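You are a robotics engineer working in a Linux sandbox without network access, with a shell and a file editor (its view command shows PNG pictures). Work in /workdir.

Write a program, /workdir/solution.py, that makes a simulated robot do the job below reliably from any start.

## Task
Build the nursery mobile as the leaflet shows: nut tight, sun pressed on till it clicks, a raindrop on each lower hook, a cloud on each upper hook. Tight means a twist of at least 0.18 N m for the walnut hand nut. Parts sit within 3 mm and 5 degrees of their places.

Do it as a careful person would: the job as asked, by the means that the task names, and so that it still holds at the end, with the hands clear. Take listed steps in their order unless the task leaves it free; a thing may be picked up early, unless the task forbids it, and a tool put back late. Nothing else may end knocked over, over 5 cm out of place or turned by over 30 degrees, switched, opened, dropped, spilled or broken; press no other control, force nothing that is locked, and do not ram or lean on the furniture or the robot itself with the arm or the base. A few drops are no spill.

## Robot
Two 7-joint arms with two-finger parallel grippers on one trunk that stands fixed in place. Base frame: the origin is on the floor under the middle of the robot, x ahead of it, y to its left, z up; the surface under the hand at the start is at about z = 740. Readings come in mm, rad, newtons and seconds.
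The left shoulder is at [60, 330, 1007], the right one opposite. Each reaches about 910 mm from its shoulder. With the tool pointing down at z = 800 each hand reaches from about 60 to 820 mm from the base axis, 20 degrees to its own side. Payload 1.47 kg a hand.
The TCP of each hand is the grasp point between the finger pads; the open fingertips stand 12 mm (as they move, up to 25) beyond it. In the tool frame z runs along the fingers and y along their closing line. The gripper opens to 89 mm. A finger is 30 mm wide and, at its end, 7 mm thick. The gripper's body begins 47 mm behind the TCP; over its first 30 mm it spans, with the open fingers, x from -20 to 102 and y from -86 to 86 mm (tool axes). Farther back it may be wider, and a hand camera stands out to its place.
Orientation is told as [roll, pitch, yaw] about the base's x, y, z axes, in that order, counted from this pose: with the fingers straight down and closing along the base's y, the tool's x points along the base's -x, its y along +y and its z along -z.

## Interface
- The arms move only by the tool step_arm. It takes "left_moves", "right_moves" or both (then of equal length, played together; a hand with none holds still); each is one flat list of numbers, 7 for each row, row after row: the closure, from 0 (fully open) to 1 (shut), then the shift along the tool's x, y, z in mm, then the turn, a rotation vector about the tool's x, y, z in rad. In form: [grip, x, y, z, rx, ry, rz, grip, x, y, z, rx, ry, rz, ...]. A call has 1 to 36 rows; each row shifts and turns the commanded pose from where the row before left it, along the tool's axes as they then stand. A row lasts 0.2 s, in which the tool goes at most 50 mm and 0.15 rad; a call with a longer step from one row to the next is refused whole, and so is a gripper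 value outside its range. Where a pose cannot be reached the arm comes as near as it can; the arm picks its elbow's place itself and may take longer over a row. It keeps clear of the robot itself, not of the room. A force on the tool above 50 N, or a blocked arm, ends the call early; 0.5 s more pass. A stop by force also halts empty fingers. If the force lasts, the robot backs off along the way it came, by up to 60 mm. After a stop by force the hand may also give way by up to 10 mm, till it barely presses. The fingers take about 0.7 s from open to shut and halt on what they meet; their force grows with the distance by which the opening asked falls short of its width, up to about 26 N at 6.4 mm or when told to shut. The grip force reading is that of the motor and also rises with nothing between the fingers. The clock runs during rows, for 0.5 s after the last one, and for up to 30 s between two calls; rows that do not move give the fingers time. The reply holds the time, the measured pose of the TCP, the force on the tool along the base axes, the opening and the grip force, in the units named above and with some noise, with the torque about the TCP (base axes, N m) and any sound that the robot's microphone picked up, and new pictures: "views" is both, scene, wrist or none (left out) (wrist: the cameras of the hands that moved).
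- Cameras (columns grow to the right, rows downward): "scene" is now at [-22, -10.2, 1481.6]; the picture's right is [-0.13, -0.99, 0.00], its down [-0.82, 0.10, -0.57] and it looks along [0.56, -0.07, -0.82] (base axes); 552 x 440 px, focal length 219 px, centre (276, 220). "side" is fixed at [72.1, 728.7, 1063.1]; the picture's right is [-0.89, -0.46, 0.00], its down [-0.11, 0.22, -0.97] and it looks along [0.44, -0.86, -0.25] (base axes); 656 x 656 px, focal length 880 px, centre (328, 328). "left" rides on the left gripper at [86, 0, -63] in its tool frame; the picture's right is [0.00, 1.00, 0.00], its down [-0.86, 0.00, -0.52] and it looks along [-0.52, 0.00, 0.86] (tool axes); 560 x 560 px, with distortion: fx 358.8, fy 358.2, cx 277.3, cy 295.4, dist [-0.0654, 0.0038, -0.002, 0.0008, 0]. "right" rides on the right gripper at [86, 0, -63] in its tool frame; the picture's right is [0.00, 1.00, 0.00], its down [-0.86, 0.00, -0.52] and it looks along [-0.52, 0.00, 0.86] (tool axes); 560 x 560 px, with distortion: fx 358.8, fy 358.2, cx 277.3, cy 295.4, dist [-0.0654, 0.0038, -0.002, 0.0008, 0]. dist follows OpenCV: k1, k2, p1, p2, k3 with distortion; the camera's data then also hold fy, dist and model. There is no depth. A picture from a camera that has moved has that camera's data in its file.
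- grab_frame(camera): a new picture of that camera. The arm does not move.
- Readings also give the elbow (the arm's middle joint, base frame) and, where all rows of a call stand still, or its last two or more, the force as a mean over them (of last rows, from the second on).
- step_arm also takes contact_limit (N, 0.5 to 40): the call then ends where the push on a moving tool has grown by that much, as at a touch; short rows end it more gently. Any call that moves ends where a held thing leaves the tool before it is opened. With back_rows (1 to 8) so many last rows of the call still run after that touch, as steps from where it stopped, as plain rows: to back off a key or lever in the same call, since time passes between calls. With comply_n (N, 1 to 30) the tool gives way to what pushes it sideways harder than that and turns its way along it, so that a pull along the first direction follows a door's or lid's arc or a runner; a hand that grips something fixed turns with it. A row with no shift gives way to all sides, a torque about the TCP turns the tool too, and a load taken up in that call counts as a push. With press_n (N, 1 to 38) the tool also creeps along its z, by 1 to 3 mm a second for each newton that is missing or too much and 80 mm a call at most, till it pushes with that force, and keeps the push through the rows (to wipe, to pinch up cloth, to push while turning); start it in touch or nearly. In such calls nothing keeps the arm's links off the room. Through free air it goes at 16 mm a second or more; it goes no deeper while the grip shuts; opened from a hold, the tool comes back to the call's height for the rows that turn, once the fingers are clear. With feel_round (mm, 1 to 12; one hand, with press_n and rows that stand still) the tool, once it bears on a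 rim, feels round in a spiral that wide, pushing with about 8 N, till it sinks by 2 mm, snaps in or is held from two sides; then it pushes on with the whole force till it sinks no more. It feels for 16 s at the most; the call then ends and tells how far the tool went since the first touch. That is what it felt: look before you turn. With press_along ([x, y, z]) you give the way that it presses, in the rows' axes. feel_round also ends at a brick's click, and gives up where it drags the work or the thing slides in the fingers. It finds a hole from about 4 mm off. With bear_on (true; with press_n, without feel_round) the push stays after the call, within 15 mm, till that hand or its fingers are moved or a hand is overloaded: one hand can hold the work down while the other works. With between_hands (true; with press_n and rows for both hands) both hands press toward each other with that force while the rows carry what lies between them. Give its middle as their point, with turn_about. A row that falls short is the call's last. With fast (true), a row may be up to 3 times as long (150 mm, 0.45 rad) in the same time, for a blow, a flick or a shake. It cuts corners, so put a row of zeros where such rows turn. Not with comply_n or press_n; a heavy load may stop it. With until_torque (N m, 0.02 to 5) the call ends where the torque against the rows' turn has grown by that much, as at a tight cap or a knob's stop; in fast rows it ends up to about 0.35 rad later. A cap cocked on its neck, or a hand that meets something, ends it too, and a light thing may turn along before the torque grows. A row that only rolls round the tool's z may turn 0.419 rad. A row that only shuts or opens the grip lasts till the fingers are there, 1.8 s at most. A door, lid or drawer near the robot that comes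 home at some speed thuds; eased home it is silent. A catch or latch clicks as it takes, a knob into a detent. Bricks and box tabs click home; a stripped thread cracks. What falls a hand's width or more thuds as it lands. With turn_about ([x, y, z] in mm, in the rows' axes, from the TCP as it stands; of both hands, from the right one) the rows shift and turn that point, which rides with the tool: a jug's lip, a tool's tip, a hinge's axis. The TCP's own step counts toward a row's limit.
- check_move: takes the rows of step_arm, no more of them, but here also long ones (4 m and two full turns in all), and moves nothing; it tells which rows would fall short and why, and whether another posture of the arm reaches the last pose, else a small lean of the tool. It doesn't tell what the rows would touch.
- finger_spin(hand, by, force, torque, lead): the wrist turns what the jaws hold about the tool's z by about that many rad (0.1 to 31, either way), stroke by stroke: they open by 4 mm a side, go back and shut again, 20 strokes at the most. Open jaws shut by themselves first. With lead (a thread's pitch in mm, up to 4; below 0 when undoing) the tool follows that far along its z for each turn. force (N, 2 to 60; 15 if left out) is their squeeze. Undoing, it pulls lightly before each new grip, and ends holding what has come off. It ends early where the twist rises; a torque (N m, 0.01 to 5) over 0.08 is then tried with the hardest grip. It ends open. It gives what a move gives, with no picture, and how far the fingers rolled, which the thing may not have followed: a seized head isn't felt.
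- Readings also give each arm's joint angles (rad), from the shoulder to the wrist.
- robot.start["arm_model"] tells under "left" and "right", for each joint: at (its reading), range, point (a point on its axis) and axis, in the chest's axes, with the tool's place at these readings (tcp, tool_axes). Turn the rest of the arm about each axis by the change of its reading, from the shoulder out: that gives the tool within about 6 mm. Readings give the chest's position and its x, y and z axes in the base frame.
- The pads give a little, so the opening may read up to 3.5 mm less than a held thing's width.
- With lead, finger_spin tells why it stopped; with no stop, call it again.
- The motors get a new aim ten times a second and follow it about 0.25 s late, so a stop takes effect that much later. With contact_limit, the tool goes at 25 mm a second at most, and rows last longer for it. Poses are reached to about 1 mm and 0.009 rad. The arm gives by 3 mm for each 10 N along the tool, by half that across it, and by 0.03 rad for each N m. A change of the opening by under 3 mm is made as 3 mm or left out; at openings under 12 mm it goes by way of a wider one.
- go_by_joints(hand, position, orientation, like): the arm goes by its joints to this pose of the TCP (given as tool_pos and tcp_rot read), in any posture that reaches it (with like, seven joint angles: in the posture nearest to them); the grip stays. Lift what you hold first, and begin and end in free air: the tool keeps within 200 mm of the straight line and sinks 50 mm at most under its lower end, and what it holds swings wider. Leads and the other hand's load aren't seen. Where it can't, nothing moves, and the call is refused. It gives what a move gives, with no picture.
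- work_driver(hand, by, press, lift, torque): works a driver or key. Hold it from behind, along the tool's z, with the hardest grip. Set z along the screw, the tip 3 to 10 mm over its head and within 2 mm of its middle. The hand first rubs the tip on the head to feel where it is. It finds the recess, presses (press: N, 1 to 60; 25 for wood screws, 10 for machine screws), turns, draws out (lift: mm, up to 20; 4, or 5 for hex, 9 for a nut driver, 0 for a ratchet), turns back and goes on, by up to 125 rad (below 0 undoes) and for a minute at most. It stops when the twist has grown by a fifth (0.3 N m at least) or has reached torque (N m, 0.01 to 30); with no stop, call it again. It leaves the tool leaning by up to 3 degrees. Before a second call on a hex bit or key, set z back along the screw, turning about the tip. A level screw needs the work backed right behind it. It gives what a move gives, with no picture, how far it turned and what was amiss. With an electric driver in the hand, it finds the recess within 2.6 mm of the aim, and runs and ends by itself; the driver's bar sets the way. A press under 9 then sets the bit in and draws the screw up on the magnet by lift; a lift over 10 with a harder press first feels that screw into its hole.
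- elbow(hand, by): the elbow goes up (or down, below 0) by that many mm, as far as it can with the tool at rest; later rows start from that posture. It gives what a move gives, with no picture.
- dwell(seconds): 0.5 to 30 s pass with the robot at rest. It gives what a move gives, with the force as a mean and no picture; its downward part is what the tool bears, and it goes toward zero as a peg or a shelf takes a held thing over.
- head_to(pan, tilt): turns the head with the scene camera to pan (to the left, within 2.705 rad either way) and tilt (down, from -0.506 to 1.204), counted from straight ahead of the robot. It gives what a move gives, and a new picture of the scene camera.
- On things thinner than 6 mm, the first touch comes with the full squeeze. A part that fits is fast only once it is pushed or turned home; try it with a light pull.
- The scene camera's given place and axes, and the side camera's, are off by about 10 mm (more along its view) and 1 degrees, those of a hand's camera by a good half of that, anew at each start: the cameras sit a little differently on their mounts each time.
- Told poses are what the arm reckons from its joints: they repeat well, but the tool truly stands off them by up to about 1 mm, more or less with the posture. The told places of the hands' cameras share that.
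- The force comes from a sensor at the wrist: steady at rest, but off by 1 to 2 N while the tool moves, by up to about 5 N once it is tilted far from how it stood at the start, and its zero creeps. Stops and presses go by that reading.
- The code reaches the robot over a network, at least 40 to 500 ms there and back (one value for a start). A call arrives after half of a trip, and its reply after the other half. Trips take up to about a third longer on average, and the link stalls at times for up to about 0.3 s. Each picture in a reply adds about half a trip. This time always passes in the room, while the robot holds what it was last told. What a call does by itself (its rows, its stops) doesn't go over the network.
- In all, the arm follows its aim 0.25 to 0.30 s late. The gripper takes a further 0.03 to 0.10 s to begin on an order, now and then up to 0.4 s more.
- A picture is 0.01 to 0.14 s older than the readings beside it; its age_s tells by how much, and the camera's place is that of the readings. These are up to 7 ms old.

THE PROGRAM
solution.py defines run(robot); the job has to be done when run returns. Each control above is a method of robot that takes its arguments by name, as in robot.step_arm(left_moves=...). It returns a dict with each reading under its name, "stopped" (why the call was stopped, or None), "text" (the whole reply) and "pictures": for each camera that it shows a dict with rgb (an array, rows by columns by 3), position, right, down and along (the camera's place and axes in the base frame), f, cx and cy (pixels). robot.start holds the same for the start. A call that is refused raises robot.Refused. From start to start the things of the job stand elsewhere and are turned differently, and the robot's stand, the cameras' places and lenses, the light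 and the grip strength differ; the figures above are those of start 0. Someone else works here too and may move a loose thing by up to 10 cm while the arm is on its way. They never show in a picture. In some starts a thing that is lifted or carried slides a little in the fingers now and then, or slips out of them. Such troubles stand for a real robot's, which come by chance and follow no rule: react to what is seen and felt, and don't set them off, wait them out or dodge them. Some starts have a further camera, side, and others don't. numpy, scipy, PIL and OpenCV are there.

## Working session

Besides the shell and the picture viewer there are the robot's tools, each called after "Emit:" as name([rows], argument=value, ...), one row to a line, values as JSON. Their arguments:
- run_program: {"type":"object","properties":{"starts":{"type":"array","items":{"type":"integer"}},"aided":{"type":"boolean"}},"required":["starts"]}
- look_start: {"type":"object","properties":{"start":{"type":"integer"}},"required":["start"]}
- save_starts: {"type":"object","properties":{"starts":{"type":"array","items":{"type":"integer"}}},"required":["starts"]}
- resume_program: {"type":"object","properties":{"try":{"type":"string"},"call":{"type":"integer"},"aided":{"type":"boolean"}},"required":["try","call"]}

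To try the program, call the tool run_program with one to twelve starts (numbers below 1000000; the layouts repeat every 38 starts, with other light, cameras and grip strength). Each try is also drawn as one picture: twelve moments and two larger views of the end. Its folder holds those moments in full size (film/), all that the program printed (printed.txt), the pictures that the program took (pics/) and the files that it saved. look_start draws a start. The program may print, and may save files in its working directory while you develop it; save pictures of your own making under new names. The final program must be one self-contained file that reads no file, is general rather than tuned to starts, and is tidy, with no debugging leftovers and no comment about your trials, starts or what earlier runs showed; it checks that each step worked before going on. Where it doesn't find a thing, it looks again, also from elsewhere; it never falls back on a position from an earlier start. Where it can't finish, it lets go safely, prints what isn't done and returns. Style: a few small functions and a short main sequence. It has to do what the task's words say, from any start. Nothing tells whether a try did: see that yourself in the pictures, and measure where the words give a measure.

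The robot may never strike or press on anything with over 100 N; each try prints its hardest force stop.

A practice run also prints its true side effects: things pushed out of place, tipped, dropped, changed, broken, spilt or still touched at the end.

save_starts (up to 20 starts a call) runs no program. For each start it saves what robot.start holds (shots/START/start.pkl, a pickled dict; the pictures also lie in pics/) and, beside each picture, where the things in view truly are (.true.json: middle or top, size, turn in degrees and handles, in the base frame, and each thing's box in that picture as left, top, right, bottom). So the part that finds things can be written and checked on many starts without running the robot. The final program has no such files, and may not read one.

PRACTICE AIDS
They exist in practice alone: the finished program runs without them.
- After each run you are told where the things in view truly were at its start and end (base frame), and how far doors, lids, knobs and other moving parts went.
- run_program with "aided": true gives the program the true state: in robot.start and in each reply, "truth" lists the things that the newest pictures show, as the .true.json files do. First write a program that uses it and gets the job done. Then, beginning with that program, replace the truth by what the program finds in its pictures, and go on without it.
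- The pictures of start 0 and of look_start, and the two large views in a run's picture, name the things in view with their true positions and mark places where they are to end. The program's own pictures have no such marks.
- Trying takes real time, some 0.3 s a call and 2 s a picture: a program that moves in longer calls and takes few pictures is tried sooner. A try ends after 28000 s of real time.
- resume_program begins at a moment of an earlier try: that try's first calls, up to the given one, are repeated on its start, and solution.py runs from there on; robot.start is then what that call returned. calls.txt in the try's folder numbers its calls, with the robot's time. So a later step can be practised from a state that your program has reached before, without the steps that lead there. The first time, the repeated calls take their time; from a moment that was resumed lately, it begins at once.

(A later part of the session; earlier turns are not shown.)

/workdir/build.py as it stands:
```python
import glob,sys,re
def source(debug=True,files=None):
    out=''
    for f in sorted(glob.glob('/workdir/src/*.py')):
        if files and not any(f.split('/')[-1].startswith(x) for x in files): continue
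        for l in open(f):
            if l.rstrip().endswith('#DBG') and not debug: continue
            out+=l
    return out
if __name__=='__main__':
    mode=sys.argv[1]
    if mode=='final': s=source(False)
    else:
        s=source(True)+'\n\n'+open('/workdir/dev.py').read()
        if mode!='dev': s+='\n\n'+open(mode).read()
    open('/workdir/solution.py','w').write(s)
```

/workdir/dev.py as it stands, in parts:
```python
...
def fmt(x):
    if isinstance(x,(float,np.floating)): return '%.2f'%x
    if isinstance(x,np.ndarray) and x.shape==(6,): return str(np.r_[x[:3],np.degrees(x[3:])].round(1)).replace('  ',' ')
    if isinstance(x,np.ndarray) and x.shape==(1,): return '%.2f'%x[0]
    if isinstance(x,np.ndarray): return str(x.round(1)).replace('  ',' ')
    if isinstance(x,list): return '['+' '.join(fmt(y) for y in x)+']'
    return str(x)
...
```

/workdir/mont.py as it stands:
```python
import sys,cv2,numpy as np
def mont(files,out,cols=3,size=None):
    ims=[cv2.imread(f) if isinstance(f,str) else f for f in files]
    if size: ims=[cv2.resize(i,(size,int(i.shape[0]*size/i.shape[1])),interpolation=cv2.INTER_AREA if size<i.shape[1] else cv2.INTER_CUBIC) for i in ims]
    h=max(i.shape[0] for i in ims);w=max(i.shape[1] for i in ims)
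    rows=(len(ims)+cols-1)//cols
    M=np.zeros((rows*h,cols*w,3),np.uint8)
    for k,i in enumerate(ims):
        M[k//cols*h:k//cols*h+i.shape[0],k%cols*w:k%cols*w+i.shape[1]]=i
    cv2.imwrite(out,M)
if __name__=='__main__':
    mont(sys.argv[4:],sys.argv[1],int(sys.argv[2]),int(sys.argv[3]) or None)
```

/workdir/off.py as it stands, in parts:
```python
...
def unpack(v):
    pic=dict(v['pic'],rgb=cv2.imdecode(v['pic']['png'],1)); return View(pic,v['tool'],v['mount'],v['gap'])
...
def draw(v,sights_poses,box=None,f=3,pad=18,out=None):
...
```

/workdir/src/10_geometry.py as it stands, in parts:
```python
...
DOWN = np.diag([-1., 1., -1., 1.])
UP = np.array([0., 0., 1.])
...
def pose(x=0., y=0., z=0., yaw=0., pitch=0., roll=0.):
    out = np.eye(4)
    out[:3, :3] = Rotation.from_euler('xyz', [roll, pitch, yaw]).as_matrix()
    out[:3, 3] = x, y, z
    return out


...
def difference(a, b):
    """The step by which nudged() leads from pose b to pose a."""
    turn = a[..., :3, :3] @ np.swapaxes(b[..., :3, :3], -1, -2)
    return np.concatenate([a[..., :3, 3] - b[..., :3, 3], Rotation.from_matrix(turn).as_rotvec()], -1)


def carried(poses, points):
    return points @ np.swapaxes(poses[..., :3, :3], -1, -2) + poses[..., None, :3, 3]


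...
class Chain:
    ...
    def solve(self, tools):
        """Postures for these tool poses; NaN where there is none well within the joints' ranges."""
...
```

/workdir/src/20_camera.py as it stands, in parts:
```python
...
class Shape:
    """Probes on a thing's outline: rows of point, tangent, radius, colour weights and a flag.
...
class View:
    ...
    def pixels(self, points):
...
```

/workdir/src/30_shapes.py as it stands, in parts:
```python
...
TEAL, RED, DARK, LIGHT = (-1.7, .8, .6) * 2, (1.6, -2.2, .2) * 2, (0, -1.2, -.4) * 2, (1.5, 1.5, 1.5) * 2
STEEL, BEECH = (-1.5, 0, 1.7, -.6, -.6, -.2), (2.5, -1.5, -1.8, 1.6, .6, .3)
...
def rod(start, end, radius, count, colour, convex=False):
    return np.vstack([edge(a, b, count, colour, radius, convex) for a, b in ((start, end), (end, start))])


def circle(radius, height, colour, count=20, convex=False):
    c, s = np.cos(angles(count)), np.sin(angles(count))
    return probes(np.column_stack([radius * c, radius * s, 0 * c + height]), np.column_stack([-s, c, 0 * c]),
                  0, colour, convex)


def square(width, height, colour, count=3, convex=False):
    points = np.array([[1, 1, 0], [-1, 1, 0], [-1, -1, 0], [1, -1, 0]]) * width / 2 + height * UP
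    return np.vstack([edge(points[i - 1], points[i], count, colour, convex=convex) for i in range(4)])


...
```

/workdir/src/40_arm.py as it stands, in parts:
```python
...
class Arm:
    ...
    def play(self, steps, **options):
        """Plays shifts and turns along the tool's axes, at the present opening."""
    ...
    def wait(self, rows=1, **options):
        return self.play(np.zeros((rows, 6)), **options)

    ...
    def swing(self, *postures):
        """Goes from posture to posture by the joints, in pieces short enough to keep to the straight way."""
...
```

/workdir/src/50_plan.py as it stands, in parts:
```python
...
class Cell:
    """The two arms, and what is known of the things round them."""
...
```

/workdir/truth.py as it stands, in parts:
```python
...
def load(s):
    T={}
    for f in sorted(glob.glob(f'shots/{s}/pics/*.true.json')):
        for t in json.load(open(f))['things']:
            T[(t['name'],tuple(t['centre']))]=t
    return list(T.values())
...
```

View /workdir/v/a.png

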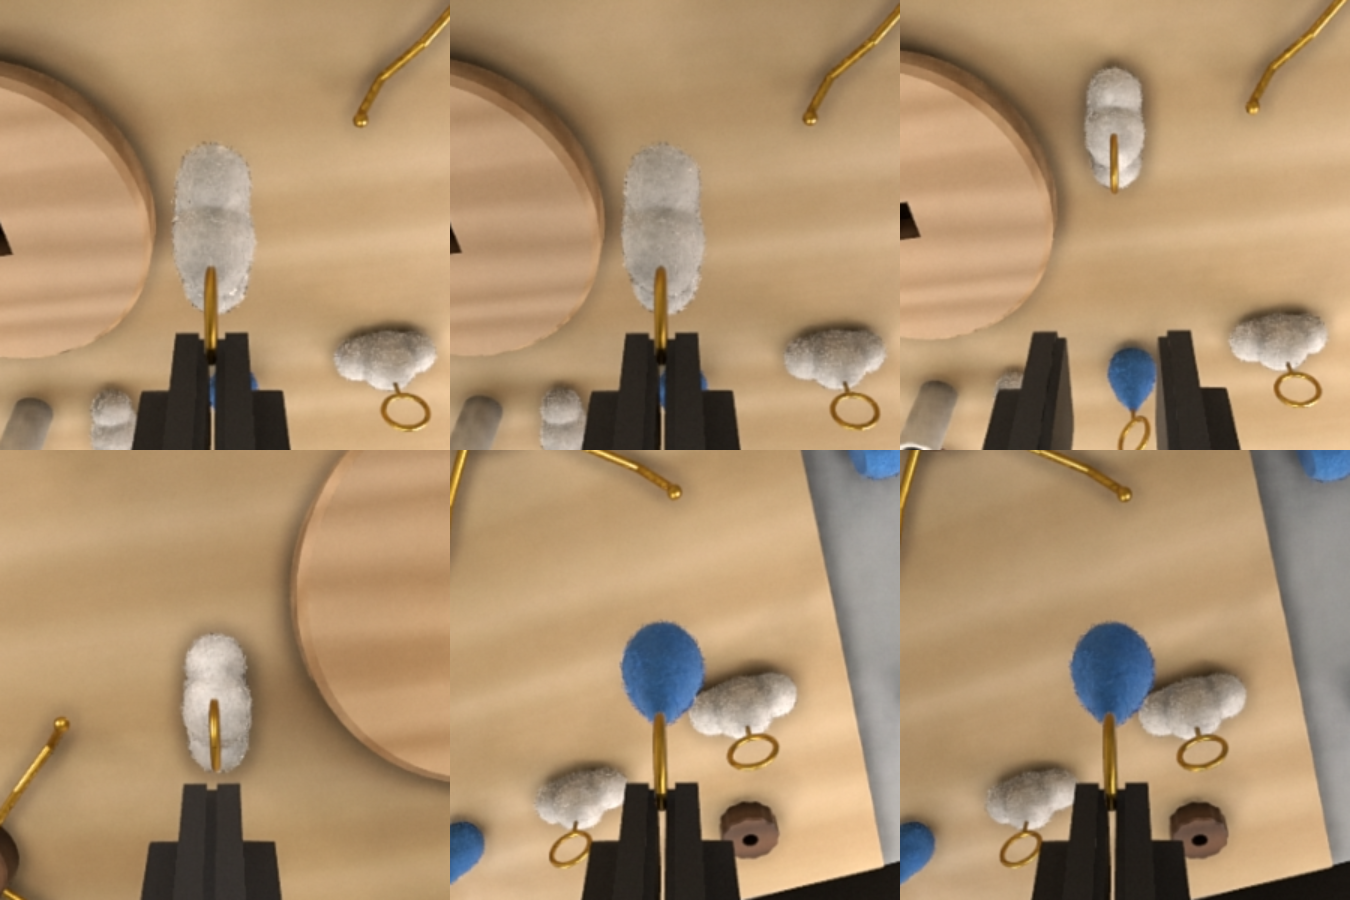

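```bash
cd /workdir && grep "identify cloud" runs/022_start4/notes.txt | head -40 | cut -c1-120; cat > r3.py <<'E'
from off import *
r=pickle.load(open('runs/022_start4/rec_047_survey.pkl','rb')); vs=[unpack(v) for v in r['views']]
print([(t['centre'],t['yaw'],t['tilt']) for t in r['truth'] if 'cloud' in t['name']])
cv2.imwrite('v/a.png',np.hstack([v.picture['rgb'][...,::-1] for v in vs[1:4]]))
E
python r3.py
```

```text
47 73s identify cloud 0.18 TRUE e[-106.5 247.8  -6.5] yaw 32 tilt 0/0
47 73s identify cloud 0.63 TRUE e[-0.5 0.2 0.2] yaw 0 tilt 0/0
47 73s identify cloud 0.69 TRUE e[-0.6 0.1 0.2] yaw 0 tilt 0/0
47 73s identify cloud 0.46 TRUE e[-2.4 1.4 0.5] yaw -0 tilt 0/0
47 73s identify cloud 0.10 TRUE e[179.8 394.5 -6.5] yaw -17 tilt 0/0
47 73s identify cloud 0.18 TRUE e[-99.1 333.1  0.4] yaw 35 tilt 0/0
47 73s identify cloud 0.16 TRUE e[-108.  278.5  0.5] yaw 56 tilt 0/0
47 73s identify cloud 0.10 TRUE e[329.2 424.1 -6.5] yaw 67 tilt 0/0
47 73s identify cloud 0.13 TRUE e[-108.5 104.7  -6.5] yaw 30 tilt 0/0
47 73s identify cloud 0.22 TRUE e[-92. 391.2 -6.4] yaw 75 tilt 0/0
47 73s identify cloud 0.28 TRUE e[357.5 378.5 -0.3] yaw -5 tilt 20/0
47 73s identify cloud 0.21 TRUE e[-98.4 171.3 -20.8] yaw 74 tilt 89/0
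47 73s identify cloud 0.13 TRUE e[-111.8 137.5  -6.5] yaw 15 tilt 0/0
47 73s identify cloud 0.16 TRUE e[-47.1 17.2  0.4] yaw 34 tilt 0/0
47 73s identify cloud 0.48 TRUE e[-0.1 0.4 0.4] yaw -0 tilt 0/0
47 73s identify cloud 0.07 TRUE e[329.9 312.4  0.5] yaw -36 tilt 0/0
47 73s identify cloud 0.14 TRUE e[245.6 22.1 -16.8] yaw -43 tilt 100/0
47 73s identify cloud 0.55 TRUE e[350.6 -52.2 -16.6] yaw -8 tilt 95/0
47 73s identify cloud 0.14 TRUE e[345.6 346.8  0.5] yaw -71 tilt 0/0
47 73s identify cloud 0.17 TRUE e[108.5 -49.6 -19.4] yaw -65 tilt 111/0
47 73s identify cloud 0.19 TRUE e[307.1 368.8 -22.3] yaw -65 tilt 91/0
47 73s identify cloud 0.19 TRUE e[ 79.4 242.5 -15.2] yaw 4 tilt 86/0
47 73s identify cloud 0.32 TRUE e[323.6 -80.6  0.5] yaw -28 tilt 0/0
47 73s identify cloud 0.07 TRUE e[152.2 349.9  0.5] yaw -44 tilt 0/0
47 73s identify cloud 0.21 TRUE e[212.2 -59.2  1.5] yaw 41 tilt 22/0
47 73s identify cloud 0.17 TRUE e[261.3 69.7  0.4] yaw 32 tilt 0/0
47 73s identify cloud 0.08 TRUE e[68.8 46.6 7.6] yaw -34 tilt 0/0
47 73s identify cloud 0.14 TRUE e[-36.3 244.6 -14.8] yaw 59 tilt 90/0
47 73s identify cloud 0.24 TRUE e[ 92.3 262.3 -12.7] yaw -24 tilt 86/0
47 73s identify cloud 0.11 TRUE e[116.8 236.4 -15.6] yaw -14 tilt 87/0
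47 73s identify cloud 0.12 TRUE e[185.3 -60. -18.1] yaw 86 tilt 97/0
47 73s identify cloud 0.03 TRUE e[184.2 152.5  0.5] yaw -20 tilt 0/0
[([344.0, -75.0, 774.0], -122.0, 0), ([376.0, -211.0, 774.0], 93.0, 0), ([304.0, -344.0, 767.0], -147.0, 0), ([285.0, -250.0, 774.0], -132.0, 0)]
```

View /workdir/v/a.png

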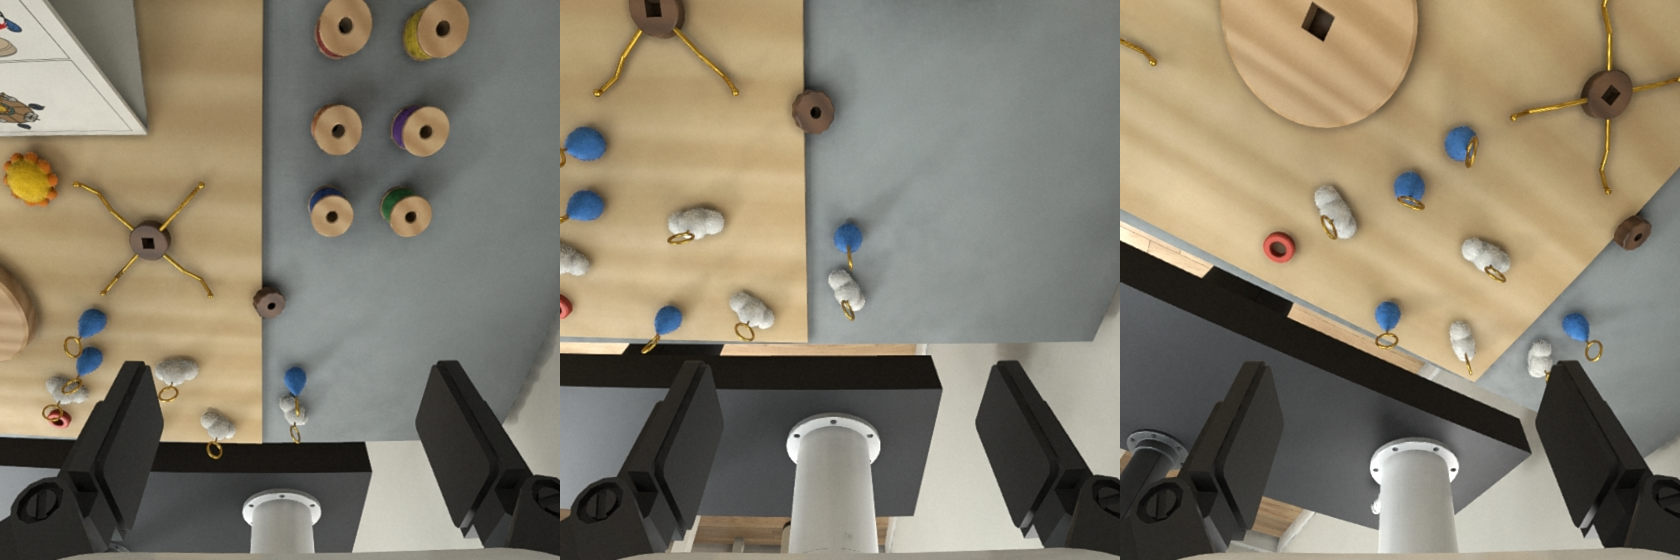

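```bash
cd /workdir && cat > x/e3.py <<'E'
def run(robot):
    cell=Cell(robot); arm=cell.arms[0]
    arm.swing(arm.chain.solve(pose(460,60,1000,np.pi)@DOWN)[0]); T=arm.tool.copy()
    def show(tag,target): print(tag,fmt(difference(arm.tool,target)*[1,1,1,10,10,10]))
    for i in range(4): arm.wait(1); show('still',T)
    C=T
    def step(tag,*d,**k):
        nonlocal C
        arm.play(np.array([[*d,0,0,0]]),**k); C=C@pose(*d); show(tag+str(d),C)
    for i in range(5): step('',0,0,2)
    for i in range(3): step('',0,0,-2)
    for i in range(4): step('',.3,0,0)
    for i in range(4): step('',0,.3,0)
    for i in range(3): step('',0,0,0)
    for i in range(4): step('lim',0,0,3,contact_limit=4)
    for i in range(3): step('',0,0,25)
    arm.play(np.array([[0,0,-2.5,0,0,0]]*30)); C=C@pose(z=-75); show('long',C)
    arm.wait(10); show('still',C)
    arm.wait(1,views='wrist'); show('still',C)
E
python build.py x/e3.py
```

```text
(no output)
```

Emit:
run_program(starts=[0])

```text
start 0: the program ran to its end; ended at 42 s after 36 calls; force stops 0; side effects: none; picture: runs/027_start0/film.png
truly, at the start (base frame, mm): mobile post middle [578.0, 99.0, 852.0], turned -91.0 degrees; teal felt ring middle [566.0, 240.0, 752.0], turned -91.0 degrees; large hook cross middle [385.0, 184.0, 756.0], turned -91.0 degrees; white spacer sleeve middle [340.0, 24.0, 769.0], turned 79.0 degrees; small hook cross middle [530.0, -210.0, 756.0], turned -91.0 degrees; red spacer ring middle [282.0, 45.0, 752.0], turned -136.0 degrees; blue felt raindrop middle [348.0, -89.0, 779.0], turned 128.0 degrees; white felt cloud middle [356.0, -166.0, 774.0], turned -91.0 degrees; blue felt raindrop middle [468.0, -357.0, 750.0], turned 177.0 degrees; white felt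 cloud middle [380.0, -257.0, 774.0], turned -91.0 degrees; blue felt raindrop middle [445.0, -245.0, 779.0], turned -19.0 degrees; white felt cloud middle [329.0, -21.0, 774.0], turned -9.0 degrees; blue felt raindrop middle [341.0, -345.0, 772.0], turned 81.0 degrees; white felt cloud middle [478.0, -104.0, 774.0], turned 171.0 degrees; walnut hand nut middle [405.0, -108.0, 754.0], turned 173.0 degrees; yellow felt sun middle [587.0, -121.0, 762.0], turned -91.0 degrees
truly, at the end (base frame, mm): mobile post middle [578.0, 99.0, 852.0], turned -91.0 degrees; teal felt ring middle [566.0, 240.0, 752.0], turned -91.0 degrees; large hook cross middle [385.0, 184.0, 756.0], turned -91.0 degrees; white spacer sleeve middle [340.0, 24.0, 769.0], turned 79.0 degrees; small hook cross middle [530.0, -210.0, 756.0], turned -91.0 degrees; red spacer ring middle [282.0, 45.0, 752.0], turned -136.0 degrees; blue felt raindrop middle [348.0, -89.0, 779.0], turned 128.0 degrees; white felt cloud middle [356.0, -166.0, 774.0], turned -91.0 degrees; blue felt raindrop middle [468.0, -357.0, 750.0], turned 177.0 degrees; white felt cloud middle [380.0, -257.0, 774.0], turned -91.0 degrees; blue felt raindrop middle [445.0, -245.0, 779.0], turned -19.0 degrees; white felt cloud middle [329.0, -21.0, 774.0], turned -9.0 degrees; blue felt raindrop middle [341.0, -345.0, 772.0], turned 81.0 degrees; white felt cloud middle [478.0, -104.0, 774.0], turned 171.0 degrees; walnut hand nut middle [405.0, -108.0, 754.0], turned 173.0 degrees; yellow felt sun middle [587.0, -121.0, 762.0], turned -91.0 degrees
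still [-0.5 0.1 0.  1.1 0. -0.6]
still [-0.5 0.1 -0.1 1.1 0. -0.6]
still [-0.5 0.1 -0.1 1.1 0. -0.6]
still [-0.5 0.1 -0.1 1.1 0. -0.6]
(0, 0, 2) [-0.3 0.2 -0.2 1.1 0. -0.6]
(0, 0, 2) [-0.5 0.1 -0.2 1.1 0. -0.6]
(0, 0, 2) [-0.7 0.3 0.2 1.1 0. -0.6]
(0, 0, 2) [-0.4 0.3 0.4 1.1 1.1 -0.6]
(0, 0, 2) [-0.7 0.1 0.2 1.1 1.1 -0.6]
(0, 0, -2) [-0.5 0.3 0.4 0.  0. -0.6]
(0, 0, -2) [-0.5 0.2 0.4 0.  0. -0.6]
(0, 0, -2) [-0.3 0.3 0.3 0.  0. -0.6]
(0.3, 0, 0) [-0.6 0.4 0.4 1.1 0. -0.6]
(0.3, 0, 0) [ 0.1 0.1 0.2 1.1 1.1 -0.6]
(0.3, 0, 0) [-0.2 -0.  0.3 1.1 0. -0.6]
(0.3, 0, 0) [-0.5 -0.  0.3 1.1 0. -0.6]
(0, 0.3, 0) [-0.5 0.3 0.3 1.1 0. -0.6]
(0, 0.3, 0) [-0.5 0.6 0.3 1.1 0. -0.6]
(0, 0.3, 0) [-0.8 -0.3 0.5 1.1 0. -0.6]
(0, 0.3, 0) [-0.8 -0.  0.5 1.1 0. -0.6]
(0, 0, 0) [-0.8 -0.  0.5 1.1 0. -0.6]
(0, 0, 0) [-0.8 -0.  0.5 1.1 0. -0.6]
(0, 0, 0) [-0.8 0.1 0.5 1.1 0. -0.6]
lim(0, 0, 3) [-0.5 -0. -0.1 1.1 1.1 -0.6]
lim(0, 0, 3) [-0.5 0.1 0.3 1.1 1.1 -0.6]
lim(0, 0, 3) [-0.5 0.1 -0.1 1.1 1.1 -0.6]
lim(0, 0, 3) [-0.2 -0.1 0.1 1.1 0. -0.6]
(0, 0, 25) [-0.3 0.2 0.7 1.1 0.  0. ]
(0, 0, 25) [-0.2 -0.  0.  1.1 1.1 -0.6]
(0, 0, 25) [-0.1 0.4 -0.3 1.1 1.1 -0.6]
long [-0.4 0.5 0.1 1.1 0. -0.6]
still [-0.3 0.4 0.2 1.1 0. -0.6]
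still [-0.3 0.4 0.2 1.1 0. -0.6]
```

```bash
cd /workdir
cat > r4.py <<'E'
from off import *
sh=Shape(square(15.7,0,DARK,5),circle(12,18,DARK,24),circle(12,97,DARK,24),square(10,98,DARK,4),square(10,179,DARK,4),rod((0,0,25),(0,0,96),12,6,BEECH))
ims=[]
for f in ('022_start0/rec_176','022_start0/rec_303','022_start12/rec_138','022_start4/rec_065'):
    r=pickle.load(open('runs/%s_hold.pkl'%f,'rb')); v=unpack(r['view'])
    c=v.pixels(carried(r['prior'],50*UP[None]))[0]; box=np.r_[c-[36,62],c+[36,78]].astype(int)
    ims.append(draw(v,[(sh,r['prior'])],box=box,f=6))
cv2.imwrite('v/a.png',np.hstack(ims))
E
python r4.py
```

```text
(no output)
```

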